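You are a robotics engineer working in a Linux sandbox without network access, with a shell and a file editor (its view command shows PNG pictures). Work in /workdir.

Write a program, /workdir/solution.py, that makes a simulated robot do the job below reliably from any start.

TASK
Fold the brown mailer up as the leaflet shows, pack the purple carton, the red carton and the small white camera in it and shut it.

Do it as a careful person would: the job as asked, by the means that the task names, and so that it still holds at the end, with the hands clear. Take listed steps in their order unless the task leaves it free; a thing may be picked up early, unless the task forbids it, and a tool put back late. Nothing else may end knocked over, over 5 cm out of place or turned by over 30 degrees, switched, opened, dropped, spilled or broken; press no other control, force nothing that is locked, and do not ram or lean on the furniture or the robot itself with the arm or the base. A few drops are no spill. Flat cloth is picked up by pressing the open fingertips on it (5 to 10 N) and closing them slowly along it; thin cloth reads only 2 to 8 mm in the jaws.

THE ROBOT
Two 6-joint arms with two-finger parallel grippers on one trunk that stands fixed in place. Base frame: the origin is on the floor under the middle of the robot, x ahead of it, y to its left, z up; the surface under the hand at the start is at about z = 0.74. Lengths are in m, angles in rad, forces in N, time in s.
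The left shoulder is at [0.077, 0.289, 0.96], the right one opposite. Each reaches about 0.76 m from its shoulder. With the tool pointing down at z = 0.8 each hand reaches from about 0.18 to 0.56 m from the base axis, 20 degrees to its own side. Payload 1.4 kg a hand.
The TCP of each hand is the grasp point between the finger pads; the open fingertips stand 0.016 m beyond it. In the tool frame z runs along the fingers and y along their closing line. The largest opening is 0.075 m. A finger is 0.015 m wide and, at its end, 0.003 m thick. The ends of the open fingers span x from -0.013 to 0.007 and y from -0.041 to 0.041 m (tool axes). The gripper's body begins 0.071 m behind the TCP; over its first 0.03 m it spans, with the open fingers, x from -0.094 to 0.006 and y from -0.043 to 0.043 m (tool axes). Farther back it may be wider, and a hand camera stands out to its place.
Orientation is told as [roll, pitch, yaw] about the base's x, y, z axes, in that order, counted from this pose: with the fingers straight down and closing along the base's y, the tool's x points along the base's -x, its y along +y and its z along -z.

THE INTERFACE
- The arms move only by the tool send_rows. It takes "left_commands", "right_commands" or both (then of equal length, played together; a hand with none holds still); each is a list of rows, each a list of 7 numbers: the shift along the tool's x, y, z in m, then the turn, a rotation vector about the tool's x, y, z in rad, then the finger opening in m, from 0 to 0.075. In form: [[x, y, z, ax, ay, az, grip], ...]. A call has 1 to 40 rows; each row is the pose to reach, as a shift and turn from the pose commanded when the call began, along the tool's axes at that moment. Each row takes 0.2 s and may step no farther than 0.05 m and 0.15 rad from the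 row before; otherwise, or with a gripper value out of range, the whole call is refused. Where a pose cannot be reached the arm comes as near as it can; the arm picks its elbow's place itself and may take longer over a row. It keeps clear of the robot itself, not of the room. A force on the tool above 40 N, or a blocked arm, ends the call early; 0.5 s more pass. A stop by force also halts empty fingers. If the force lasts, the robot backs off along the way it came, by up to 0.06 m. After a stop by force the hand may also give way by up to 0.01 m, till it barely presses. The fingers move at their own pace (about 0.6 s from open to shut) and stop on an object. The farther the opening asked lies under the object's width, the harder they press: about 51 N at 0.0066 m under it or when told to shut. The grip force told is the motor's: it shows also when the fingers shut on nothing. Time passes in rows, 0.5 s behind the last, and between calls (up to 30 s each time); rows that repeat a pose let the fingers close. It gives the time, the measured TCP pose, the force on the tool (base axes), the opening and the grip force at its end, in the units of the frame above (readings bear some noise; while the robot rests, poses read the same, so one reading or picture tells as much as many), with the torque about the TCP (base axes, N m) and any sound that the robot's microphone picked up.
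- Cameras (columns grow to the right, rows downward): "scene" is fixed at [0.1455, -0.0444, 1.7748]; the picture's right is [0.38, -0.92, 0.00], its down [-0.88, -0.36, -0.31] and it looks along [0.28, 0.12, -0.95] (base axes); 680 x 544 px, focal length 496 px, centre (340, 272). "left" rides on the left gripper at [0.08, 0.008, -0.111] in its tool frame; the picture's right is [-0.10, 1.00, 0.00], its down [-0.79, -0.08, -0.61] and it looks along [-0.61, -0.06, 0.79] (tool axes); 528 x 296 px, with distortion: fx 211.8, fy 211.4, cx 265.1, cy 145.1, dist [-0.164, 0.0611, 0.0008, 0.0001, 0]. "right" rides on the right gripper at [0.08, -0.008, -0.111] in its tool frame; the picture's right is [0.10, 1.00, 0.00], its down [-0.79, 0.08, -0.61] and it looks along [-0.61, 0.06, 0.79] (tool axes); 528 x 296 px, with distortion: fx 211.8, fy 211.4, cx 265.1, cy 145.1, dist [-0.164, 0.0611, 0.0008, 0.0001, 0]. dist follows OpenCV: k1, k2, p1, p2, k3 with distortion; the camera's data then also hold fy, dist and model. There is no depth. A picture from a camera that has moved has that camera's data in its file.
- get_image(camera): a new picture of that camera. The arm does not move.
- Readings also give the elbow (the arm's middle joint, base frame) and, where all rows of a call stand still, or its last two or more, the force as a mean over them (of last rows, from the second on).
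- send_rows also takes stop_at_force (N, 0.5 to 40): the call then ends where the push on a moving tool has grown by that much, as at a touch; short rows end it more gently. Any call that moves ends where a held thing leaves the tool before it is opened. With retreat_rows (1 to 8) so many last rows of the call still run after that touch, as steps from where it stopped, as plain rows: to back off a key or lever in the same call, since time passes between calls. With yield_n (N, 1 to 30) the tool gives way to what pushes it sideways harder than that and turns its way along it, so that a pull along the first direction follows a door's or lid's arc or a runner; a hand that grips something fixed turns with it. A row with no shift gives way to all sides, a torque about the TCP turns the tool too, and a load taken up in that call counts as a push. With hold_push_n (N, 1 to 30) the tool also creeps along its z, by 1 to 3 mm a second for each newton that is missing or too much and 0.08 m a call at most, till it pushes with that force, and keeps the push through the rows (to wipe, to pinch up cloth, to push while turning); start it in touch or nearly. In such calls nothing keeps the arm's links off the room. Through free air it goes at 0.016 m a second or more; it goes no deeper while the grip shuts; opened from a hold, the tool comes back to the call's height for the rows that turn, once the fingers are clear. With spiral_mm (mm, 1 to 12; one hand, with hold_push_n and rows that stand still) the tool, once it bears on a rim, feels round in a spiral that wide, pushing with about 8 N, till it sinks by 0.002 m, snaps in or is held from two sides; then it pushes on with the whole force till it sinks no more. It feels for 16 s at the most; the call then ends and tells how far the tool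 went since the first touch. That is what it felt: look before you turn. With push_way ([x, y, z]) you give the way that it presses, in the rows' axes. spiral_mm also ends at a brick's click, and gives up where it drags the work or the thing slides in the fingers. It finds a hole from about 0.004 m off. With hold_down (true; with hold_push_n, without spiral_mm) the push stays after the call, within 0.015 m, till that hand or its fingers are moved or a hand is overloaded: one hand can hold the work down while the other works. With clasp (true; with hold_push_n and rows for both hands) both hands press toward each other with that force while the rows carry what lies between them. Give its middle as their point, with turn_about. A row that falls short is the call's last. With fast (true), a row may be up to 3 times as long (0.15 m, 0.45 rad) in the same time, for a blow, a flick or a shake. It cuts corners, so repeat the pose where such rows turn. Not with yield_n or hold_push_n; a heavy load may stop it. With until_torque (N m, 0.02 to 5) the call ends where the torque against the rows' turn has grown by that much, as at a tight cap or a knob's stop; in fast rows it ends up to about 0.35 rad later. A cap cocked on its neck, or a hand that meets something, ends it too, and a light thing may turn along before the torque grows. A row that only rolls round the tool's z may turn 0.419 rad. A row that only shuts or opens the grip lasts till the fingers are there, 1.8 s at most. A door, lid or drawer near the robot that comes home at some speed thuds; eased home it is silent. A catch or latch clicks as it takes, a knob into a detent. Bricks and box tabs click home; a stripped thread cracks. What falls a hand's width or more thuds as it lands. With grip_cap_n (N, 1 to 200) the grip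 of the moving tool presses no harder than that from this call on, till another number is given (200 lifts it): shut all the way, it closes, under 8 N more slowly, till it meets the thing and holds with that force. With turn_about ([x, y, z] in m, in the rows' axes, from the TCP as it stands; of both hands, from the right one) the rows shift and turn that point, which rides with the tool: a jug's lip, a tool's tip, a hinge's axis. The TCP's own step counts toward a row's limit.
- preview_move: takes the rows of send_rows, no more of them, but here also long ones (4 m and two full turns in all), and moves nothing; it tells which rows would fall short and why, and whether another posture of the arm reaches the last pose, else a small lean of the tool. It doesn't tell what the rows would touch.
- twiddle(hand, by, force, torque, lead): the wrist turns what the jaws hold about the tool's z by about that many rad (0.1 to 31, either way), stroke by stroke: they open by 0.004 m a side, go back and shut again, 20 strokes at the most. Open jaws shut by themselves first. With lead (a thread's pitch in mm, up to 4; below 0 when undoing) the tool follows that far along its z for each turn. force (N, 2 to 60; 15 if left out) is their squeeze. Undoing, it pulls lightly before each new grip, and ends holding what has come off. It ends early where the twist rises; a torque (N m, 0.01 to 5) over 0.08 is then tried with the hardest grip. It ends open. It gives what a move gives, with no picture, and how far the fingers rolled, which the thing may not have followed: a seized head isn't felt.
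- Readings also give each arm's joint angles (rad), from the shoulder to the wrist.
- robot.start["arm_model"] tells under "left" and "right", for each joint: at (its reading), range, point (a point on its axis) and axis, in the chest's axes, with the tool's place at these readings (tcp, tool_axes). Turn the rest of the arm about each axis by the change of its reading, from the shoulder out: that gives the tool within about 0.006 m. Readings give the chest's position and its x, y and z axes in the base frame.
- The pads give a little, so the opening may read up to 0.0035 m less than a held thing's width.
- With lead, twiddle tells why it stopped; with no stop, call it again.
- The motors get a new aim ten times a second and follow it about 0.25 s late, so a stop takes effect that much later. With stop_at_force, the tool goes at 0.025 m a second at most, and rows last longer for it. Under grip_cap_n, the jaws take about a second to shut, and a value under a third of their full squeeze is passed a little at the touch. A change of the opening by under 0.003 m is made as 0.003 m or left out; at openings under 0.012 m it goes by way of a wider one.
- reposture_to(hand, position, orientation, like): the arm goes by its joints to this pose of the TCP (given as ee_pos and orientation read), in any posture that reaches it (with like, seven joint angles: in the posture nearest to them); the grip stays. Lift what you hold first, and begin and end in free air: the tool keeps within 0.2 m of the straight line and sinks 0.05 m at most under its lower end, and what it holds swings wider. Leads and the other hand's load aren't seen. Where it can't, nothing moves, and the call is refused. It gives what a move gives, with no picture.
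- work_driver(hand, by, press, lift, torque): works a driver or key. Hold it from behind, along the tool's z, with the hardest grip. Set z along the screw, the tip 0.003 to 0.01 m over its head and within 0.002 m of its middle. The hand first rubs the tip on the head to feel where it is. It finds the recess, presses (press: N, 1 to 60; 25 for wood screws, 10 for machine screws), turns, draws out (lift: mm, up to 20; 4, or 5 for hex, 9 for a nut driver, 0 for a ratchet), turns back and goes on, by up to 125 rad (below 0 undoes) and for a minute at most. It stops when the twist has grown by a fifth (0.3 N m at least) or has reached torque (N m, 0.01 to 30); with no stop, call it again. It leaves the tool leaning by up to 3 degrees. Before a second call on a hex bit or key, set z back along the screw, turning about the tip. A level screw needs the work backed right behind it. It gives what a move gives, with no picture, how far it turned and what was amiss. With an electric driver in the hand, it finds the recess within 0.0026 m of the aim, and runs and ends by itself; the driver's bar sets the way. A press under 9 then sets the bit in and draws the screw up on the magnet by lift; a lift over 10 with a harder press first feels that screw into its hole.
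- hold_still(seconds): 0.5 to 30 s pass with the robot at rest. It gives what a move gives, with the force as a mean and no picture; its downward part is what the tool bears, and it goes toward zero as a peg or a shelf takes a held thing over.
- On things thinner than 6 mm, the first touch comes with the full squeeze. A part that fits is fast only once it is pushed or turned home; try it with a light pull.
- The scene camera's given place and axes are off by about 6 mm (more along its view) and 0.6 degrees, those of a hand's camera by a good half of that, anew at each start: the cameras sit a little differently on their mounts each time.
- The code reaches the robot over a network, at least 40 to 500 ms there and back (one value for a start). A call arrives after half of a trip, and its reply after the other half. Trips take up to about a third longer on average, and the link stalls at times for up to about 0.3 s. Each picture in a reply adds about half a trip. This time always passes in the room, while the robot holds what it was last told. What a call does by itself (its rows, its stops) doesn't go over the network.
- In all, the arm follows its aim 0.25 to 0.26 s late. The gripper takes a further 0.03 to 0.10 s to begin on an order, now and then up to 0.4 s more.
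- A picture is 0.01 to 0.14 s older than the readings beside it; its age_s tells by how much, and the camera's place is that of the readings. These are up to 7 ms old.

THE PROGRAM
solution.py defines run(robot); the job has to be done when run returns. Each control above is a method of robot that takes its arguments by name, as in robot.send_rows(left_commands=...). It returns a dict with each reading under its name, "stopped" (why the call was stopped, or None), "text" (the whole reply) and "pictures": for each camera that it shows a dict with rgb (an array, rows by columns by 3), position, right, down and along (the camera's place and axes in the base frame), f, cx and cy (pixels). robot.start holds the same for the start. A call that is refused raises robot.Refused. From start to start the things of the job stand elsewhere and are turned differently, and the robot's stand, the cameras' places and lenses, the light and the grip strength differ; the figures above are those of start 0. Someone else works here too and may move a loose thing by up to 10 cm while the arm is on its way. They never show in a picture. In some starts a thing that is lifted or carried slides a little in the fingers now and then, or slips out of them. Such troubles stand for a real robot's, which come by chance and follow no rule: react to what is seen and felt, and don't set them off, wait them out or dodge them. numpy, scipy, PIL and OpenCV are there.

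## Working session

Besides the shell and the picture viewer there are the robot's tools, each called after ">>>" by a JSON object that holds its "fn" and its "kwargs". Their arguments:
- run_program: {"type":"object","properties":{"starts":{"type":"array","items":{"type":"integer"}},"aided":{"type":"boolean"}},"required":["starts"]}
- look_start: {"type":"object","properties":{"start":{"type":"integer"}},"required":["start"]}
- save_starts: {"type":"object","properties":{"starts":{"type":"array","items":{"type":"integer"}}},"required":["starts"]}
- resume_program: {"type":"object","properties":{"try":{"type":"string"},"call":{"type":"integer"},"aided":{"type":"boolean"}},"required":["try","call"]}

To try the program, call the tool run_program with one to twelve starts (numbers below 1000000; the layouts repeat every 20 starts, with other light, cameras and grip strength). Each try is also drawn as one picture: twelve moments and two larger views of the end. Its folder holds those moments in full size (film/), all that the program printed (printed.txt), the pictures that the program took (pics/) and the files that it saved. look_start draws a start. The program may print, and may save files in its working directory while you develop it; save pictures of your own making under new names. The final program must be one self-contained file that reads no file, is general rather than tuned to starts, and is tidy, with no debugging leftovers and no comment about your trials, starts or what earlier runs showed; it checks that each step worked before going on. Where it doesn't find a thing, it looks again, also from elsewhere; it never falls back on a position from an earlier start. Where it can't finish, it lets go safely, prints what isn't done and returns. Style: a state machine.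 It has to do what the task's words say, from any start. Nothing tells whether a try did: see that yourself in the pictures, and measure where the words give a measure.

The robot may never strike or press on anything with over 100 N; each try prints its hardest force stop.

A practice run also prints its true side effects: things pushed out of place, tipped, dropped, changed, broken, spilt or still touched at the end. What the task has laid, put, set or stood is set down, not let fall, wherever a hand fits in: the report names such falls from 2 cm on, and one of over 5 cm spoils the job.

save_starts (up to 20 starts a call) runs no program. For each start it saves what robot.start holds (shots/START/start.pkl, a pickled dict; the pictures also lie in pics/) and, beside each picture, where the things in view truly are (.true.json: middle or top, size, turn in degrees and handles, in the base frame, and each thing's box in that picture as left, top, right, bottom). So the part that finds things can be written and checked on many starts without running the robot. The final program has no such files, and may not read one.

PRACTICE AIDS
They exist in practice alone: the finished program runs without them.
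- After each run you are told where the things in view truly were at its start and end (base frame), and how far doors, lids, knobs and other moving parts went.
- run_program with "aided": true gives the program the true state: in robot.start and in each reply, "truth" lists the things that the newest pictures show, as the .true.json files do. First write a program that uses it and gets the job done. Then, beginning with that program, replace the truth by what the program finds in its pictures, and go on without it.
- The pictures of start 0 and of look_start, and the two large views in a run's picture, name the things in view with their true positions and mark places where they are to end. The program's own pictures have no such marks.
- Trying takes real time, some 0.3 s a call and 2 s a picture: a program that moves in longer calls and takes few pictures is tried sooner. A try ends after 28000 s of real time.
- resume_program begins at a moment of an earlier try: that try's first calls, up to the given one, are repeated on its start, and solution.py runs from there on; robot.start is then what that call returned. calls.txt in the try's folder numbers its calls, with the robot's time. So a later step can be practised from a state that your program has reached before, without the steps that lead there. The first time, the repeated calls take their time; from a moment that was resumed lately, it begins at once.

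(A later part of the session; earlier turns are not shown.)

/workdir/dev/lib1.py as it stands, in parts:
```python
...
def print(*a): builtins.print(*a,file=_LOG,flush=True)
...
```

```bash
cd /workdir; grep -h "heard" runs/*/out.txt | sed 's/^ *//' | grep "^heard" | sort | uniq -c | sort -rn | head -20; grep -l "heard click$" runs/*/out.txt | tail -20; cat dev/dbg.py; cat dev/go.py
```

```text
     96 heard click, click
      1 heard thud


# ---------------------------------------------------------------- development only
import builtins, pickle, sys
np.set_printoptions(precision=4, suppress=True, linewidth=200)
_LOG = open('out.txt', 'w')
def print(*a): builtins.print(*a, file=_LOG, flush=True)
RESUME = None; STOP = None; FROM = None; VIEWS = ((200, 35),); SETUP = dict(box=(.402, .002, 0)); QUIET = False; TRACE = True; LAYOUT = None; HOOK = None
class Counted:
    def __init__(s, robot): s._r = robot; s.n = 0; s.start = robot.start; s.Refused = robot.Refused
    def __getattr__(s, k):
        f = getattr(s._r, k)
        def call(**a):
            s.n += 1; r = f(**a)
            if r.get('stopped') or any('out of reach' in k for k in r): print('   ** STOP', s.n, str(r.get('stopped') or [r[k] for k in r if 'out of reach' in k])[:110])
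            if r.get('heard'): print('   heard', r['heard'])
            return r
        return call
def I(v): return '[' + ' '.join('%.0f' % x for x in v) + ']'
def short(n): return n.replace('brown mailer ', '').replace('left ', 'l').replace('right ', 'r').replace('front ear', 'FE').replace('back ear', 'BE').replace('wall top', 'T').replace(' wall', '').replace('lid wing', 'W').replace(' ', '')
_fit = fit_mailer
def fit_mailer(pictures, box, angles, sought, reach):
    r = _fit(pictures, box, angles, sought, reach)
    if not reach: print('  see flap', I([r[1][n] for n in sought]), 'q%.2f' % r[2])
    return r
class Dev(Job):
    looks = []; state = ''
    def __init__(s, robot):
        s.rep = type(robot).__name__ == 'Rep'; s.tr = {}; s.tbox = None; s.at = None; s.old = {}; s.tag = ('sight', ()); s.moves = []
        if not s.rep: robot = Counted(robot)
        if RESUME and not s.rep: robot.start = dict(robot.start, **RESUME['start']); robot.n = RESUME['n']
        super().__init__(robot); s.robot = robot
        if not s.rep: s.arms.look = lambda cam: s.shoot(s.arms.hands[cam], *s.tag)
        if RESUME and not s.rep:
            H = s.arms.hands; s.at = RESUME['name']; s.__dict__.update(RESUME['cell']); w = RESUME['who']
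            for h in s.both: h.__dict__.update(RESUME[h.side])
            s.worker, s.first, s.second = (H.get(w[k]) for k in ('worker', 'first', 'second')); s.waiting = THINGS[3 - w['waiting']:]; s.arms.clicks = w['clicks']; s.locked = {H[k] for k in w.get('locked', [k for k in H if s.angles.get(k + ' outer', 0) > 85])}; s.creased = {H[k] for k in w.get('creased', [h.side for h in s.locked])}
            s.pinned = w['pinned'] and Pin(H[w['pinned'][0]], Way(*w['pinned'][1]), w['pinned'][2]); s.held = w['held'] and Way(*w['held']); s.failed = w['failed'] and getattr(s, w['failed'])
    def ck(s, name):
        plain = lambda v: isinstance(v, (np.ndarray, dict, float, int, str, type(None)))
        who = dict({k: getattr(s, k) and getattr(s, k).side for k in ('worker', 'first', 'second')}, waiting=len(s.waiting), clicks=s.arms.clicks, locked=[h.side for h in s.locked], creased=[h.side for h in s.creased], held=s.held and tuple(s.held),
                   failed=s.failed and s.failed.__name__, pinned=s.pinned and (s.pinned.hand.side, tuple(s.pinned.way), s.pinned.frame))
        st = dict(name=name, n=s.robot.n, who=who, start={k: v for k, v in {**s.robot.start, **s.arms.reply}.items() if k not in ('pictures', 'text')}, cell={k: v for k, v in s.__dict__.items() if plain(v) and k not in ('at', 'rep')})
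        for h in s.both: st[h.side] = {k: v for k, v in h.__dict__.items() if plain(v)}
        pickle.dump(st, open(f'ck_{name}.pkl', 'wb')); print('CK', name, s.robot.n, 't=%.0f' % s.arms.reply['t'])
    def truebox(s): m = s.tr['brown mailer']; return on_table(*m['centre'][:2], (m['yaw'] + 90) * DEG)
    def seen(s): return s.box0 @ inverse(s.tbox) @ s.truebox()
    def news(s):
        if s.rep: return s.robot.report()
        for t in s.arms.reply.get('truth') or []: s.tr[t['name'].replace('brown mailer ', '')] = t
        now = {short(k): '%.0f' % t['now'] for k, t in s.tr.items() if 'now' in t}; m = s.tr.get('brown mailer'); out = []
            if abs(float(v) - float(s.old.get(k, 0))) >= 2: out.append(f'{k}={v}'); s.old[k] = v
        for k, t in s.tr.items():
            if (k == 'brown mailer' or k in [x.name for x in THINGS]) and 'yaw' in t:
                p = np.r_[np.array(t['centre']) * 1000, t['yaw'], t.get('tilt') or 0]; d = p - s.old.setdefault('@' + k, p)
                if np.abs(d).max() >= 3:
                    s.old['@' + k] = p; out.append(('box' if t is m else k.split()[-2][:3] + k.split()[-1][:3] if ' ' in k else k) + '+' + I(d))
        return ' '.join(out)
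    def tab(s, h):
        T = s.tr
        if s.rep or h.side + ' wall top' not in T: return ''
        t, i, o = (T[h.side + ' ' + n]['now'] for n in ('wall top', 'inner wall', 'outer wall')); return 'T%.1f v%.1f' % (t, 103.5 + 71 * np.cos(o * DEG) + 7 * np.cos((o + t) * DEG) + 71.5 * np.cos((o + t + i) * DEG))
    def go(s, ways, speed=0.2, frame=None, **opts):
        f = sys._getframe(1)
        while f.f_code.co_name in ('work', 'go', 'press', 'hold'): f = f.f_back
        try: return Job.go(s, ways, speed, frame, **opts)
        finally:
            who = f.f_code.co_name; news = s.news(); h = next(iter(ways)); w = Way(*ways[h][-1]); fr = frame[h] if isinstance(frame, dict) else s.box if frame is None else frame
            if who not in ('see', 'find', 'locate', 'survey') or news:
                err = carry(inverse(fr) @ h.pose, [0, h.sign * w.finger * h.width / 2, .016]) / MM * [1, h.sign, 1] - w.tip
                print('   ', who, getattr(s.robot, 'n', 0), h.side[0] + I(w.tip), 'e' + I(err), 'w%.1f F%.0f' % (h.width / MM, h.force[2]), s.tab(h) if who == 'lock_side' else '', news)
    def shoot(s, hand, tag, names=()):
        r = s.robot.get_image(camera=hand.side); T = {t['name'].replace('brown mailer ', ''): t for t in r.get('truth') or []}; s.tr.update(T)
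        plain = lambda h: {k: (v.copy() if isinstance(v, np.ndarray) else v) for k, v in h.__dict__.items() if k != 'chain'}
        s.looks.append(dict(n=s.robot.n, cam=hand.side, tag=tag, state=s.state, names=names, hands={h.side: plain(h) for h in s.both}, truth=dict(s.tr), seen=list(T), box=s.box, angles=dict(s.angles), box0=getattr(s, 'box0', None), tbox=s.tbox))
        pickle.dump((s.robot.start['arm_model'], s.looks), open('looks.pkl', 'wb'))
        return View(r['pictures'][hand.side], hand)
    def tangle(s, n):
        if s.rep: return 90 if s.state == 'walls_held' else s.robot.angles()[n]
        for k, t in s.tr.items():
            if k.replace(' lid wing', ' wing').replace(' wall', '').replace(' flap', '').replace(' strip', '') == n: return t['now']
        return 0
    def see(s, hand, *names, also=()):
        if s.rep:
            s.go({hand: [LOOK, *also, LOOK]}); B = s.robot.base(); s.box = on_table(B[0, 3], B[1, 3], rotvec(B[:3, :3])[2])
            for n in names: s.angles[n] = s.tangle(n)
            return 0
        s.tag = ('see', names); n = len(s.looks)
        try: moved = Job.see(s, hand, *names, also=also)
        finally: s.tag = ('sight', ())
        more = '+%d' % (len(s.looks) - n - 1 - len(also)) * (len(s.looks) - n > 1 + len(also))
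        if s.tbox is not None: print('  see' + more, ' '.join('%s:%.0f/%.0f' % (short(n), s.angles[n], s.tangle(n)) for n in names), 'm%.0f' % moved, I(gap(s.seen(), s.box)[[0, 1, 5]] * [1000, 1000, 57.3]), '#', s.news())
        else: print('  see' + more, ' '.join('%s:%.0f' % (short(n), s.angles[n]) for n in names), 'm%.0f' % moved)
        return moved
    def glance(s, hand, thing, near=None):
        if s.rep: b = s.robot.d.body(thing.name); return on_table(*b.xpos[:2], rotvec(b.xmat.reshape(3, 3))[2]), 1
        s.tag = ('find', (thing.name,)); p, q = Job.glance(s, hand, thing, near); s.tag = ('sight', ()); t = s.tr.get(thing.name); e = ''
        if t and p is not None and s.tbox is not None: e = 'e' + I(gap(s.box0 @ inverse(s.tbox) @ on_table(*t['centre'][:2], ((t['yaw'] + 180) % 180 - 90) * DEG), p)[[0, 1, 5]] * [1000, 1000, 57.3])
        print('  glance', thing.name[:3], 'q%d' % (100 * q), p is not None and I(s.on_mailer(hand, p)), e); return p, q
    def step(s, state):
        name = s.state = state.__name__; tag = f'{name}_{s.worker.side[0]}{len(s.waiting) if name in ("pick", "place", "count_in") or name == "recover" and len(s.waiting) < 3 else ""}{"-%d" % s.attempt if s.attempt else ""}'
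        if s.rep:
            print('--', tag, s.robot.report())
            if name == 'locate': s.box = s.bench = s.robot.base(); s.lane = s.box[1, 3]; return s.hold_flat
            if name == 'make_room': return s.back_ear
        else: s.ck(tag)
        if STOP and tag.startswith(STOP): raise StopIteration
        if name == 'hold_flat' and 'brown mailer' in s.tr and not s.rep: s.tbox = s.truebox(); s.box0 = s.box; print('  belief', I(gap(s.tbox, s.box)[[0, 1, 5]] * [1000, 1000, 57.3]), 'bench', I([*s.bench[:2, 3] / MM, rotvec(s.bench[:3, :3])[2] / DEG]))
        if HOOK: state = HOOK(s, tag, state) or state
        return Job.step(s, state)
def run(robot):
    c = Dev(robot); state = c.locate
    if c.at:
        state = getattr(c, c.state)
        for h in c.both:
            if not h.push.any(): c.arms.anchor(h, h.command)
    if FROM:
        c.box = c.robot.base(); c.lane = c.box[1, 3]; c.first, c.second = c.both; c.angles = {n: a for n, a in c.robot.angles().items() if a}; c.go({h: [LOOK] for h in c.both}); state = getattr(c, FROM)
    try: c.run(state); builtins.print('END', c.state)
    except StopIteration: pass
    except Exception: import traceback; print('TROUBLE', traceback.format_exc()); builtins.print('BUG', traceback.format_exc()[-250:])
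```

```bash
cd /workdir; cat src/b_arms.py; sed -n 1,140p src/e_cell.py
```

```text
# ---------------------------------------------------------------- arms

FRICTION = np.array([0.005, 0.014, 0.010, 0.008, 0.008, 0.009])     # a motor trails its command by this
PLAY = np.array([0.0026, 0.0005, 0.0007, 0.0019, 0.0024, 0.0017])   # and the joint its motor by this
STIFFNESS = np.array([80, 80, 80, 10, 10, 10]) / 1.1                # of the joints, in N m per rad
CAMERA_ARM = np.array([*product((72, 102), (-20, 20), (-136, -106)), *product((0, 25, 50), (-12, 12), (-140, -125))]) * MM


def off_shelf(tool):
    """How far a hand's camera is from the shelf that the arms stand on."""
    x, _, z = carry(tool, CAMERA_ARM).T
    return np.hypot(np.maximum(x - 0.17, 0), np.maximum(z - 0.855, 0)).min()


class Step(NamedTuple):
    """One row of a move."""

    command: np.ndarray
    aim: np.ndarray
    heading: np.ndarray
    grip: float
    push: np.ndarray
    leg: int            # the way point that it leads to


class Hand:
    """One arm, with what is known of the errors in its readings and of its friction."""

    def __init__(self, side, start):
        self.side, self.sign = side, SIDES[side]
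        self.chain = Chain(start["arm_model"][side], np.array([0, 0, 0.96]))
        self.offset = np.zeros(6)       # true joint angles less their readings
        self.mount = np.zeros(6)        # error of the camera's given place
        self.heading = np.zeros(6)      # the way each joint last moved
        self.trim = np.zeros(6)         # what is added to the command of joints that have stuck short
        self.grip = 0.075
        self.push = np.zeros(6)         # the force and torque that the tool is told to exert
        self.read(start)
        self.command, self.aim = self.told, self.joints

    def read(self, reply):
        self.told = read_pose(reply, self.side)
        self.joints = np.array(reply[self.side + "_joint angles"])[JOINTS]
        self.force = np.array(reply[self.side + "_ft_force"])
        self.width = reply[self.side + "_grip_width"]

    def restart(self):
        """The command is now where the hand stands."""
        self.command, self.aim, self.heading, self.push = self.told, self.joints, np.zeros(6), np.zeros(6)

    def bend(self, joints, heading):
        """What play, and the hand's weight on the wrist, add to the motors' angles."""
        frames = self.chain.links(joints)
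        weight_at = 0.55 * carry(frames[4], self.chain.points[5]) + 0.45 * carry(frames[5] @ self.chain.tool, [-0.03, 0, -0.1])
        lever = weight_at - carry(frames[3], self.chain.points[3])
        torque = np.cross(lever, [0, 0, -15.0]) @ frames[3, :3, :3] @ self.chain.axes[3]
        return np.array([0, 0, 0, 0.011 * torque, 0, 0]) - PLAY * heading

    def true(self, joints, heading):
        return self.chain.forward(joints + self.bend(joints, heading) + self.offset)

    @property
    def pose(self):
        return self.true(self.joints, self.heading)

    @property
    def goal(self):
        return self.true(self.aim, self.heading)

    def reaches(self, target):
        q = self.chain.solve(target, self.aim)
        return q is not None and self.chain.margin(q - self.offset) > 0.08 and q[2] > 0.48      # the elbow is not yet straight

    def plan(self, targets):
        """Joint aims and commands for way points; a command leads its aim by the friction and the push."""
        heading, steps = self.heading, []
        before = self.aim + self.bend(self.aim, heading) + self.offset
        for target, opening, push, leg in targets:
            q = self.chain.solve(target, before)
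            if q is None or self.chain.margin(q - self.offset) < 0.04:
                raise Trouble(f"the {self.side} hand cannot reach {target[:3, 3].round(3)}")
            heading = np.clip(heading + (q - before) / 0.002, -1, 1)
            aim, before = q - self.offset - self.bend(q, heading), q
            give = self.chain.jacobian(q)[1].T @ push / STIFFNESS
            for share in np.linspace(1, 0, 21):
                command = self.chain.forward(aim + FRICTION * heading + self.trim + share * give)
                if off_shelf(command) > 0.003:
                    break
            steps.append(Step(command, aim, heading, opening, push, leg))
        return steps


class Arms:
    """Moves the hands along true poses in the base frame."""

    def __init__(self, robot):
        self.robot = robot
        self.hands = {side: Hand(side, robot.start) for side in SIDES}
        self.reply = robot.start
        self.clicks = 0

    def take(self, reply):
        self.reply = reply
        self.clicks += str(reply.get("heard")).count("click")
        for hand in self.hands.values():
            hand.read(reply)
        return reply

    def anchor(self, hand, command=None):
        """Make the commanded pose a known one: the one given, or else where the hand stands."""
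        if command is None:
            hand.restart()
        else:
            hand.command = command
        angles = Rotation.from_matrix(hand.command[:3, :3] @ DOWN).as_euler("xyz")
        try:
            self.take(self.robot.reposture_to(hand=hand.side, position=hand.command[:3, 3].tolist(), orientation=angles.tolist(),
                                              like=np.insert(hand.joints, 2, 0).tolist()))
        except self.robot.Refused:
            hand.restart()

    @staticmethod
    def rows(paths, speed):
        """For each hand, the true pose, opening, push and way point number of every row."""
        last = {hand: (hand.goal, hand.grip, hand.push) for hand in paths}
        rows = {hand: [] for hand in paths}
        for leg in range(max(len(path) for path in paths.values())):
            ends = {hand: path[min(leg, len(path) - 1)] for hand, path in paths.items()}
            spans = {hand: gap(last[hand][0], ends[hand][0]) for hand in paths}
            count = max(max(np.linalg.norm(span[:3]) / (0.2 * speed), np.linalg.norm(span[3:]) / min(0.13, 1.5 * speed))
                        for span in spans.values())
            count = max(count, *(np.linalg.norm(ends[hand][2] - last[hand][2]) / 4 for hand in paths))
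            count = max(1, int(np.ceil(count - 0.02)))
            for hand, span in spans.items():
                (start, opening, push), end = last[hand], ends[hand]
                rows[hand] += [(start @ nudge(span * f), opening + f * (end[1] - opening), push + f * (end[2] - push), leg)
                               for f in np.arange(1, count + 1) / count]
            last = ends
        return rows

    def move(self, paths, speed=0.2, rest=0, carrying=False, **options):
        """paths: hand -> list of (pose, opening, push). A move that is stopped is taken up again, unless that recurs."""
        bumps = 0
        for _ in range(5):
            pressing = {hand: [(hand.goal, hand.grip, hand.push)] for hand in self.hands.values() if hand.push.any()}
            plans = self.within_limits({hand: hand.plan(rows) for hand, rows in self.rows(paths, speed).items()})
            stopped, leg = self.play({hand: plan + plan[-1:] * rest for hand, plan in plans.items()}, options)
            if not stopped:
                return
            if "left the tool" not in stopped:      # card that gives way in the jaws is taken for a loss
                bumps += 1
            elif carrying:
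                raise Trouble("a thing has slipped out of the fingers")
            if bumps > 1:
                break
            paths = {**pressing, **{hand: path[min(leg, len(path) - 1):] for hand, path in paths.items()}}
        raise Trouble(f"a move was {stopped}")

    def play(self, plans, options):
        """Send the rows. Returns why they were stopped, if they were, and on the way to which way point."""
        for first in range(0, len(next(iter(plans.values()))), 40):
            parts = {hand: plan[first:first + 40] for hand, plan in plans.items()}
            commands = {hand.side + "_commands": [[*gap(hand.command, step.command).tolist(), float(np.clip(step.grip, 0, 0.075))]
                                                  for step in part] for hand, part in parts.items()}
            reply = self.take(self.robot.send_rows(**commands, **options))
            short = next((f"cut short at {reply[key]}" for key in reply if "out of reach" in key), None)
            stopped = reply["stopped"] or short
            row = re.search(r"row (\d+)", stopped or "")
            for hand, part in parts.items():
                done = [Step(hand.command, hand.aim, hand.heading, hand.grip, hand.push, part[0].leg), *part]
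                index = min(int(row[1]), len(part)) if row else len(part)
                hand.command, hand.aim, hand.heading, hand.grip, hand.push, _ = done[index - (stopped is short is not None)]
            if reply["stopped"]:
                for hand in self.hands.values():
                    self.anchor(hand)
            elif short:
                for hand in plans:
                    self.anchor(hand, hand.command)
            if stopped:
                return stopped, done[index].leg
        return None, None

    def settle(self, hand, target):
        """Bring a hand in free air to a pose, opening and push more closely than the joints' friction lets one move."""
        self.move({hand: [target]}, 0.06)
        for _ in range(3):
            if np.linalg.norm(gap(hand.pose, target[0])[:3]) < 0.002:
                break
            short = hand.aim - hand.joints
            hand.aim, hand.trim = hand.joints, np.where(short * hand.heading > 0, hand.trim + short, 0)
            self.move({hand: [target]}, 0.06)
        hand.trim = np.zeros(6)

    def look(self, camera):
        return View(self.robot.get_image(camera=camera)["pictures"][camera], self.hands.get(camera))

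    @staticmethod
    def within_limits(plans):
        """Split the rows that step farther than a row may."""
        result = {hand: [] for hand in plans}
        before = {hand: hand.command for hand in plans}
        for steps in zip(*plans.values()):
            spans = [gap(before[hand], step.command) for hand, step in zip(plans, steps)]
            count = 1 + int(max(max(np.linalg.norm(s[:3]) / 0.049, np.linalg.norm(s[3:]) / 0.148) for s in spans))
            for hand, step, span in zip(plans, steps, spans):
                result[hand] += [step._replace(command=before[hand] @ nudge(span * (i + 1) / count)) for i in range(count)]
                before[hand] = step.command
        return result


# ---------------------------------------------------------------- the work place

def tool_axes(sign, ahead, inward, yaw, pitch=0):
    """Fingers turned by yaw about the vertical, tilted to point ahead and inward, then pitched on; mirrored if sign is -1."""
    return rot([0, -pitch * DEG, 0]) @ rot(np.array([-sign * inward, -ahead, 0]) * DEG) @ rot_z(sign * yaw * DEG) @ DOWN


class Way(NamedTuple):
    """A way point, told for the left side in mm, degrees and N."""

    tip: Sequence                   # the middle between the fingertips, or the end of one finger's pad
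    angles: Sequence                # ahead, inward, yaw and, if given, pitch
    opening: float = 0
    finger: int = 0                 # 1 or -1: which finger the tip is
    push: Sequence = (0, 0, 0)
    grip: float = None              # the opening asked for, where the jaws are to squeeze
    twist: Sequence = (0, 0, 0)     # torque about the tip, in N mm

    def up(self, height):
        return self._replace(tip=np.add(self.tip, (0, 0, height)))

    def back(self, length):
        return self._replace(tip=self.tip - tool_axes(1, *self.angles)[:, 2] * length)

    def within(self, frame, sign):
        """Tool pose, opening and wrench in the base frame."""
        axes = tool_axes(sign, *self.angles)
        lever = axes @ [0, sign * self.finger * self.opening / 2, 16] * MM
        point, force, twist = np.array([self.tip, self.push, self.twist], float) * [1, sign, 1]
        wrench = np.array([force, np.cross(lever, force) + sign * twist * MM]) @ frame[:3, :3].T
        return frame @ pose(point * MM - lever, axes), (self.opening if self.grip is None else self.grip) * MM, wrench.ravel()


class Pin(NamedTuple):
    """How a hand holds the mailer."""

    hand: Hand
    way: Way
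    frame: np.ndarray


ROOM = on_table(0, 0, 0)
LOOK = Way((-55, 150, 135), (4, 12, 0), 75)
FROM_SIDE, FROM_ABOVE, FROM_FRONT = Way((-24, 150, 125), (0, 25, -80), 75), Way((0, 170, 135), (10, 15, 0), 75), Way((-70, 10, 190), (36, 0, 0))
OVERVIEWS = [Way((330, 130, 200), (0, 0, 0), 75), Way((400, 150, 200), (15, 5, 0), 75), Way((300, 220, 200), (0, 10, -30), 75)]
SURVEY = [Way(tip, angles, 75) for tip, angles in [
    ((-20, 130, 150), (0, 0, 0)), ((40, 130, 65), (0, 20, -70)), ((40, 120, 75), (0, 42, -70)),
    ((0, 130, 70), (11, 4, 40)), ((-40, 110, 90), (13, 15, -20))]] + [LOOK]


class Cell:
    """The robot, the mailer and what is known of them."""

    def __init__(self, robot):
        self.arms = Arms(robot)
        self.left, self.right = self.arms.hands["left"], self.arms.hands["right"]
        self.both = (self.left, self.right)
        self.worker = self.left     # the hand that works while the other holds the mailer
        self.pinned = None
        self.box = None             # the pose of the mailer's bottom
        self.bench = None           # the pose in which it is folded
        self.lane = None            # y of the middle of the free strip of table that it lies on
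        self.angles = {}            # of its creases, in degrees
        self.creased = set()        # the hands whose side has been rolled over at least once

    def other(self, hand):
        return self.right if hand is self.left else self.left

    def sight(self):
        """Each hand's sighting of the flat blank, if it has one: its view, the camera's place over the blank and how sure that is."""
        sightings = []
        for hand in self.both:
            view = self.arms.look(hand.side)
            place, spread, count = fit_to_blank(view, self.box) if self.box is not None else (None, None, 0)
            if count < 150:
                anew = fit_to_blank(view, search_blank(view)[0])
                place, spread, count = anew if anew[2] > 1.1 * count else (place, spread, count)
            if count > 90:
                sightings.append((view, place, spread))
        return sightings

    def see(self, hand, *panels, also=()):
        """Bring the mailer's pose and the angles of these panels up to date. Returns how far, in mm, it had moved."""
        before, pictures = self.box, []
        for number, way in enumerate([LOOK, *also, FROM_ABOVE, FROM_SIDE]):
            self.go({hand: [way]})
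            pictures.append(Evidence(self.arms.look(hand.side)))
            box, angles, quality = fit_mailer(pictures, self.box, self.angles, panels, 12)
            if quality < 0.19 or apart(box, self.box) > 20:
                box, angles, quality = max((box, angles, quality), fit_mailer(pictures, self.box, self.angles, panels, 108), key=lambda fit: fit[2])
            if quality > 0.15:
                if number >= len(also):
                    break
                self.box = box
        else:
            raise Trouble("the mailer cannot be made out")
        moved = apart(before, box)
        self.box, self.angles = before @ nudge(gap(before, box) * np.clip(moved / 6, 0.5, 1)), angles
        if number:
            self.go({hand: [LOOK]})
        return moved

    def go(self, ways, speed=0.2, frame=None, **options):
        """Move hands along way points, each told for the hand's own side; by default they lie in the mailer's frame."""
        frame = self.box if frame is None else frame
        frames = frame if isinstance(frame, dict) else dict.fromkeys(ways, frame)
        paths = {hand: [Way(*point).within(frames[hand], hand.sign) for point in points] for hand, points in ways.items()}
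        self.arms.move(paths, speed, **options)

    def settle(self, hand, way, frame=None):
        self.arms.settle(hand, way.within(self.box if frame is None else frame, hand.sign))

    def pinch(self, hand, way, force, frame=None):
        """Shut the jaws at a way point with this force, and wait till they stand still."""
        for _ in range(4):
            before = hand.width
            self.go({hand: [way]}, 0.06, frame, grip_cap_n=force, rest=1)
            if hand.width < 0.004 or before - hand.width < 0.001:
                break

    def reaches(self, hand, way, frame=None):
        return hand.reaches(way.within(self.box if frame is None else frame, hand.sign)[0])

    def back_off(self, hand, opening=None):
        """Draw a hand out of wherever it is, backwards if it can. Unless an opening is given, the jaws let go first."""
        self.arms.anchor(hand)
        here = hand.pose
        opening = min(hand.width + 0.016, 0.075) if opening is None else opening
        rise = max(TABLE + 0.125 - here[2, 3], 0.02)
        for upward in (0, 1, 4):
            way = unit(upward * UP - here[:3, 2])
            clear = pose(way * rise / max(way[2], 0.5)) @ here
            if hand.reaches(clear):
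                break
        self.arms.move({hand: [(target, opening, np.zeros(6)) for target in (here, here, clear)]}, 0.1)
```

```bash
cd /workdir; cat > tmp/peek.py <<'EOF'
def run(robot):
    s = robot.start
    print({k: s[k] for k in s if k in ('t', 'heard', 'stopped') or 'grip_width' in k or 'ft_force' in k or 'ee_pos' in k})
    T = {}
    for cam in ('scene', 'left', 'right'):
        for t in robot.get_image(camera=cam).get('truth') or []:
            if 'now' in t: T[t['name'].replace('brown mailer ', '')] = t['now']
    print(T)
EOF
cp tmp/peek.py solution.py
```

```text
(no output)
```

>>> {"fn": "resume_program", "kwargs": {"try": "111_start3003", "call": 269, "aided": true}}

```text
start 3003: the program ran to its end; ended at 435 s after 3 calls; force stops 0; side effects: mailer right front ear is still touched; mailer right back ear is still touched; mailer left inner is still touched; mailer lid is still touched; mailer left side is still touched; mailer left roll is still touched; picture: runs/112_start3003/film.png
truly, at the start (base frame, m): brown mailer middle [0.386, 0.123, 0.741], turned -92.0 degrees; purple carton middle [0.508, -0.096, 0.748], turned -94.0 degrees; brown mailer inside top [0.39, 0.123, 0.743], turned -92.0 degrees; red carton middle [0.643, -0.092, 0.748], turned -97.0 degrees; small white camera middle [0.534, 0.343, 0.754], turned -89.0 degrees; brown mailer left front ear middle [0.295, 0.254, 0.741], turned to -0.0 degrees (shut 90.0, open 0.0); brown mailer right inner wall middle [0.378, -0.093, 0.741], turned to 0.0 degrees (shut 90.0, open 0.0); brown mailer right wall top middle [0.38, -0.055, 0.741], turned to 0.0 degrees (shut 90.0, open 0.0); brown mailer left outer wall middle [0.391, 0.262, 0.741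], turned to 0.0 degrees (shut 90.0, open 0.0); brown mailer right outer wall middle [0.381, -0.016, 0.741], turned to 0.0 degrees (shut 90.0, open 0.0); brown mailer right front ear middle [0.286, -0.001, 0.741], turned to -0.0 degrees (shut 90.0, open 0.0); brown mailer left wall top middle [0.392, 0.301, 0.741], turned to 0.0 degrees (shut 90.0, open 0.0); brown mailer front wall middle [0.289, 0.126, 0.741], turned to 0.0 degrees (shut 90.0, open 0.0); folded red t-shirt middle [0.353, -0.258, 0.771], turned -89.0 degrees; brown mailer left inner wall middle [0.394, 0.339, 0.741], turned to 0.0 degrees (shut 90.0, open 0.0); travel bottle middle [0.495, -0.17, 0.782], turned -115.0 degrees
truly, at the end (base frame, m): brown mailer middle [0.415, 0.121, 0.742], turned -95.0 degrees; purple carton middle [0.508, -0.096, 0.748], turned -94.0 degrees; brown mailer inside top [0.419, 0.12, 0.743], turned -95.0 degrees; red carton middle [0.643, -0.092, 0.748], turned -97.0 degrees; small white camera middle [0.534, 0.343, 0.754], turned -89.0 degrees; brown mailer left outer wall middle [0.424, 0.224, 0.777], turned to 90.3 degrees (shut 90.0, open 0.0); brown mailer left inner wall middle [0.424, 0.217, 0.779], turned to 99.6 degrees (shut 90.0, open 0.0); brown mailer right front ear middle [0.372, 0.025, 0.776], turned to 90.3 degrees (shut 90.0, open 0.0); brown mailer right back ear middle [0.438, 0.019, 0.776], turned to 90.6 degrees (shut 90.0, open 0.0); brown mailer left wall top middle [0.424, 0.22, 0.813], turned to 80.6 degrees (shut 90.0, open 0.0); brown mailer right outer wall middle [0.402, -0.018, 0.743], turned to 0.4 degrees (shut 90.0, open 0.0); brown mailer left front ear middle [0.391, 0.224, 0.775], turned to 90.0 degrees (shut 90.0, open 0.0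); brown mailer right wall top middle [0.398, -0.056, 0.743], turned to -0.0 degrees (shut 90.0, open 0.0); brown mailer back wall middle [0.475, 0.115, 0.778], turned to 91.0 degrees (shut 90.0, open 0.0); brown mailer left lid wing middle [0.489, 0.234, 0.873], turned to -1.4 degrees (shut 90.0, open 0.0); brown mailer front wall middle [0.354, 0.127, 0.777], turned to 91.0 degrees (shut 90.0, open 0.0)
truly, parts that move: brown mailer left front ear turns from 90 (shut) to 0 (open) degrees: -0 at the start, -11.8 to 164.5 on the way, 90 at the end; brown mailer right inner wall turns from 90 (shut) to 0 (open) degrees: 0 at the start, 0 to 30.7 on the way, 10.6 at the end; brown mailer right wall top turns from 90 (shut) to 0 (open) degrees: 0 at the start, -2.6 to 0.2 on the way, -0 at the end; brown mailer left outer wall turns from 90 (shut) to 0 (open) degrees: 0 at the start, -0.3 to 90.5 on the way, 90.3 at the end; brown mailer right outer wall turns from 90 (shut) to 0 (open) degrees: 0 at the start, 0 to 0.9 on the way, 0.4 at the end; brown mailer right front ear turns from 90 (shut) to 0 (open) degrees: -0 at the start, -11.8 to 164.5 on the way, 90.3 at the end; brown mailer left wall top turns from 90 (shut) to 0 (open) degrees: 0 at the start, -1.8 to 80.6 on the way, 80.6 at the end; brown mailer front wall turns from 90 (shut) to 0 (open) degrees: 0 at the start, 0 to 140.7 on the way, 91 at the end
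{'stopped': None, 't': 434.2, 'left_ee_pos': [0.4344, 0.2187, 0.7648], 'left_ft_force': [-2.2, 2.2, 24.7], 'left_grip_width': 0.011, 'right_ee_pos': [0.3944, 0.0332, 0.7684], 'right_ft_force': [1.4, 1.4, -4.0], 'right_grip_width': 0.0023}
{'left outer wall': 90.3, 'left inner wall': 99.6, 'left back ear': 90.0, 'right front ear': 90.3, 'right back ear': 90.6, 'left wall top': 80.6, 'right outer wall': 0.4, 'left front ear': 90.0, 'right wall top': -0.0, 'back wall': 91.0, 'left lid wing': -1.4, 'front wall': 91.0}
```

```bash
cd /workdir; cat src/*.py > solution.py; for f in runs/109_*/out.txt; do grep -h -B3 -A5 "heard click" $f | cut -c1-110 | awk '{printf "%s | ", ($1=="lock_side") ? $(NF>0?0:0) : $1} END{print ""}' | sed 's/ *lock_side [0-9]* [lr]\[[^]]*\] e\[[^]]*\]//g' | cut -c1-700; done; grep -n -i "tab\|slot\|latch" dev/rep.py | head -20
```

```text
 w10.9 F23 T70.3 v96.9 lT=70 linner=110 | w10.6 F2 T77.2 v96.8 lT=77 linner=103 | w10.9 F2 T77.0 v96.9  | heard | w11.2 F23 T80.3 v96.8 rBE=90 lT=80 linner=100 | w13.8 F-1 T80.4 v95.7  | w13.4 F19 T87.9 v96.9 lT=88 linner=92 | side_lock | let_go | -- | drive | CK | ** | heard | w10.6 F2 T80.5 v95.7 rinner=99 rT=80 | w10.9 F2 T81.5 v96.9 rT=82 | w11.2 F24 T84.6 v97.0 rinner=96 rT=85 | w13.4 F-1 T85.7 v95.8 rinner=94 | w13.4 F23 T89.6 v95.7 rinner=90 rT=90 | 
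 w10.5 F26 T69.6 v95.8 rT=70 rinner=110 | w10.1 F3 T78.6 v96.3 rT=79 rinner=101 | w10.1 F-0 T78.4 v96.4  | heard | w10.5 F26 T91.7 v97.0 rT=92 rinner=89 | w14.3 F-1 T91.6 v95.7  | w14.3 F24 T91.6 v95.7  | side_lock | let_go | -- | CK | w22.4 F7 T93.1 v76.7 lT=93 linner=71 | w11.9 F7 T71.7 v97.0 lT=72 linner=108 box+[4 -5 0 -1 0] | heard | w12.6 F29 T80.1 v97.0 lT=80 linner=100 | w15.0 F-1 T82.4 v96.1 lT=82 linner=97 | w14.7 F22 T88.0 v96.0 lT=88 linner=92 | side_lock | let_go | 
 w9.1 F3 T57.3 v96.7 lT=57 linner=122 | w10.6 F1 T56.3 v94.7  | ** | heard | w10.4 F25 T89.5 v97.0 rBE=90 lT=90 rFE=90 linner=91 | w14.4 F0 T89.7 v95.7  | w14.6 F27 T92.2 v97.0 lT=92 linner=88 | side_lock | let_go | -- | w13.7 F7 T77.7 v96.9  | w13.7 F29 T79.0 v97.0 rT=79 rinner=101 | w13.7 F8 T79.5 v97.0  | heard | w13.7 F7 T79.5 v97.0  | w13.7 F30 T79.6 v97.0  | w14.4 F-0 T85.1 v96.8 rT=85 rinner=95 | w14.1 F22 T88.9 v96.9 rT=89 rinner=91 | side_lock | 
 w14.6 F2 T60.6 v89.9  | w9.7 F2 T60.7 v96.4 linner=118 | w9.7 F2 T60.7 v96.4  | heard | w9.7 F23 T91.0 v97.0 lT=91 linner=89 | w13.8 F0 T91.5 v95.9  | w13.8 F26 T92.5 v96.9  | side_lock | let_go | -- | w10.5 F6 T69.4 v94.7 rT=69 rinner=109 | w11.2 F5 T68.8 v94.8 box+[3 2 0 1 0] | ** | heard | w10.2 F22 T84.4 v96.9 rT=84 rinner=96 | w14.3 F-1 T88.2 v95.9 rT=88 rinner=91 box+[-4 -1 0 -1 0] | w14.1 F24 T89.7 v96.7 rT=90 | side_lock | let_go | 
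** | w10.5 F3 T68.8 v97.0 linner=111 | w10.9 F2 T68.8 v97.0  | heard | w11.2 F25 T82.8 v96.9 rBE=89 lT=83 linner=98 | w14.3 F-1 T85.4 v95.8 lT=85 linner=94 | w14.3 F23 T91.1 v97.0 lT=91 linner=89 | side_lock | let_go | -- | w11.2 F27 T68.8 v95.6  | w11.2 F3 T68.6 v95.6  | w13.3 F4 T71.7 v97.0 rT=72 rinner=108 | heard | w13.3 F26 T79.5 v97.0 rT=80 rinner=101 | w13.3 F-1 T79.5 v95.7  | w12.9 F22 T88.7 v95.8 rT=89 rinner=91 | side_lock | let_go | 
 w15.2 F5 T63.9 v89.5  | w10.7 F4 T64.6 v95.1 linner=114 | w10.6 F2 T64.8 v95.9  | heard | w10.7 F24 T92.8 v97.0 lT=93 linner=88 | w13.3 F-1 T92.5 v95.8  | w13.3 F23 T92.5 v95.8  | side_lock | let_go | -- | CK | w14.6 F6 T1.3 v33.2 rinner=101 router=90 | w13.9 F4 T1.3 v34.1 rinner=104 | heard | w14.8 F28 T1.3 v33.0 rinner=101 | ** | w13.1 F-0 T1.3 v33.1 rinner=98 | w12.8 F23 T1.3 v32.4 rinner=90 | side_lock | 
 w15.5 F3 T1.3 v37.0 linner=110 | w10.7 F4 T1.3 v38.6 linner=114 | w10.7 F2 T1.3 v38.9  | heard | w10.7 F23 T1.3 v31.7 linner=93 rFE=90 | w13.3 F-2 T1.3 v32.5  | w13.7 F24 T1.3 v32.1 linner=89 | side_lock | let_go | -- | CK | w11.8 F5 T1.3 v35.5 rinner=106 box+[3 1 -1 2 0] | w12.2 F6 T1.3 v34.7  | heard | w12.9 F27 T1.3 v32.9 rinner=100 | w12.9 F-1 T1.3 v33.0 rinner=97 | w12.6 F23 T1.3 v32.4 rinner=90 | side_lock | let_go | 
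 w11.7 F3 T68.0 v97.0  | ** | w9.9 F-1 T66.6 v96.9 box+[-1 -3 1 1 0] | heard | w10.1 F17 T81.8 v96.9 rT=82 rinner=98 box+[-3 -2 2 0 1] | w14.3 F-2 T82.3 v95.8  | w14.0 F18 T87.6 v96.9 rT=88 rinner=93 | side_lock | let_go | -- | drive | CK | ** | heard | w10.4 F1 T80.4 v95.9 lT=80 linner=99 | w10.4 F3 T81.3 v97.0  | w10.7 F25 T92.6 v96.9 lT=93 linner=88 | w13.5 F-1 T92.4 v95.8  | w13.0 F23 T92.4 v95.8  | 
 w11.0 F4 T66.4 v96.8 rinner=113 | ** | w10.6 F1 T63.5 v95.6 rT=64 rinner=115 | heard | w10.8 F25 T91.9 v96.9 rT=92 rinner=88 back=90 box+[-1 0 3 1 2] | w13.4 F0 T91.4 v95.9 box+[-1 0 -4 1 -2] | w13.7 F23 T92.2 v97.0 box+[-1 0 3 0 2] | side_lock | let_go | -- | CK | w20.4 F8 T1.3 v34.3 linner=79 | w12.7 F6 T1.3 v33.3 linner=102 louter=90 | heard | w13.2 F30 T1.3 v32.9 linner=100 | ** | w15.4 F-1 T1.3 v32.9 linner=97 | w14.9 F23 T1.3 v32.4 linner=91 | side_lock | 
 w10.6 F5 T56.7 v94.8 rT=57 rinner=121 | w10.9 F2 T57.2 v95.2  | ** | heard | w10.6 F20 T83.8 v96.9 rT=84 rinner=96 | w13.2 F-1 T84.0 v95.8  | w13.2 F19 T90.5 v97.0 rT=90 rinner=90 | side_lock | let_go | -- | ** | drive | CK | heard | w10.6 F2 T80.4 v96.9  | w10.9 F2 T80.5 v96.8  | w10.9 F22 T83.3 v97.0 lT=83 linner=97 | w13.5 F-2 T83.9 v95.8  | w13.2 F19 T89.3 v95.7 lT=89 linner=90 | 
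 w10.9 F6 T57.2 v94.6 rT=57 rinner=120 | w10.9 F4 T58.1 v95.5  | ** | heard | w10.5 F25 T91.2 v97.0 rT=91 rinner=89 | w13.3 F-1 T91.3 v95.7  | w13.6 F22 T92.0 v96.8  | side_lock | let_go | -- | w12.6 F29 T77.0 v97.0 lT=77 linner=103 box+[2 -3 -1 -1 0] | w12.6 F6 T77.7 v96.9  | w12.6 F6 T77.8 v97.0  | heard | w12.6 F30 T79.5 v96.9 lT=80 linner=101 | w13.3 F-2 T82.3 v95.8 lT=82 linner=97 | w12.9 F21 T88.8 v95.9 lT=89 linner=91 | side_lock | let_go | 
 w10.4 F2 T64.2 v95.4 linner=114 | w10.6 F1 T64.2 v95.8  | w10.7 F25 T69.4 v96.4 lT=69 rBE=89 linner=110 | heard | w10.2 F0 T91.3 v96.5 lT=91 linner=89 | w10.4 F1 T91.3 v96.5  | w10.6 F24 T92.0 v97.0  | w13.4 F-2 T91.5 v95.7  | w13.6 F26 T91.4 v96.0  | -- | CK | w21.1 F6 T89.9 v78.1 rT=90 rinner=75 | w13.0 F6 T73.1 v96.9 rT=73 rinner=107 | heard | w13.4 F28 T80.1 v97.0 rT=80 rinner=100 | w14.2 F-1 T83.9 v96.8 rT=84 rinner=96 | w14.1 F23 T88.8 v96.1 rT=89 rinner=91 | side_lock | let_go | 
50:        w = f'<geom name="table" type="plane" size="2 2 .1" pos="0 0 .74" friction="{mu}" priority="1" {st}/>' + geom('shelf', boxpts((-.075, .17), (-.44, .44), (.8, .855)), (120, 120, 120), st)
55:            w += f'<body name="{n}" pos="{S([p[0], p[1], TABLE + sz[2] / 2])}" euler="0 0 {p[2]}"><freejoint/>' + geom(n, boxpts(*[(-a / 2, a / 2) for a in sz]), (160, 60, 160), 'contype="2" conaffinity="7" mass=".04" friction=".5"') + '</body>'
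66:        d.joint('box').qpos = [box[0], box[1], TABLE, *quat(rot_z(box[2] * DEG))]
71:        s.y0 = 19 * DEG; s.u = np.zeros(12); s.cons = {}; s.gaps = {}; s.peak = np.zeros((2, len(s.names))); s.latched = set(); s.frames = []; s.hull = {n: ConvexHull(p) for n, p in s.meshes.items()}
95:            g = s.pts(n)[:, 2].min() - TABLE
96:            if g < (.004 if 'fin' in n else .012): s.gaps[n + '~table'] = min(s.gaps.get(n + '~table', 99), g * 1000)
110:                if abs(a[ix[0]] / DEG - 90) < 8 and abs(a[ix].sum() / DEG - 270) < 6: s.latched.add(h)
111:                if h in s.latched: p[ix] = np.pi / 2; m.jnt_stiffness[[m.joint(s.names[k]).id for k in ix]] = 4
121:        r = dict(stopped=None, t=s.d.time, text='', heard='click' * (len(s.latched) > getattr(s, 'told', 0))); s.told = len(s.latched)
144:        t = f'    box {B[0, 3] * 1000:.0f} {B[1, 3] * 1000:.0f} z{(B[2, 3] - TABLE) * 1000:.0f} yaw {rv[2]:.0f} | {t} | ' + ' '.join(f'{sh(k)}:{v:.0f}' for k, v in s.cons.items() if not (k[1:4] == 'tip' and k.endswith('/base') and v < 30) and (k[0] in 'LR' or v > 2.5)) + ''.join(f' !{k}={v:.0f}' for k, v in s.gaps.items())
148:        c = s.base()[:3, 3] * [1, 1, 0] + [0, 0, TABLE] + at; im = np.full((size, size, 3), 245, np.uint8); zb = np.full((size, size), 1e9); X, Y = np.meshgrid(np.arange(size), np.arange(size))
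```

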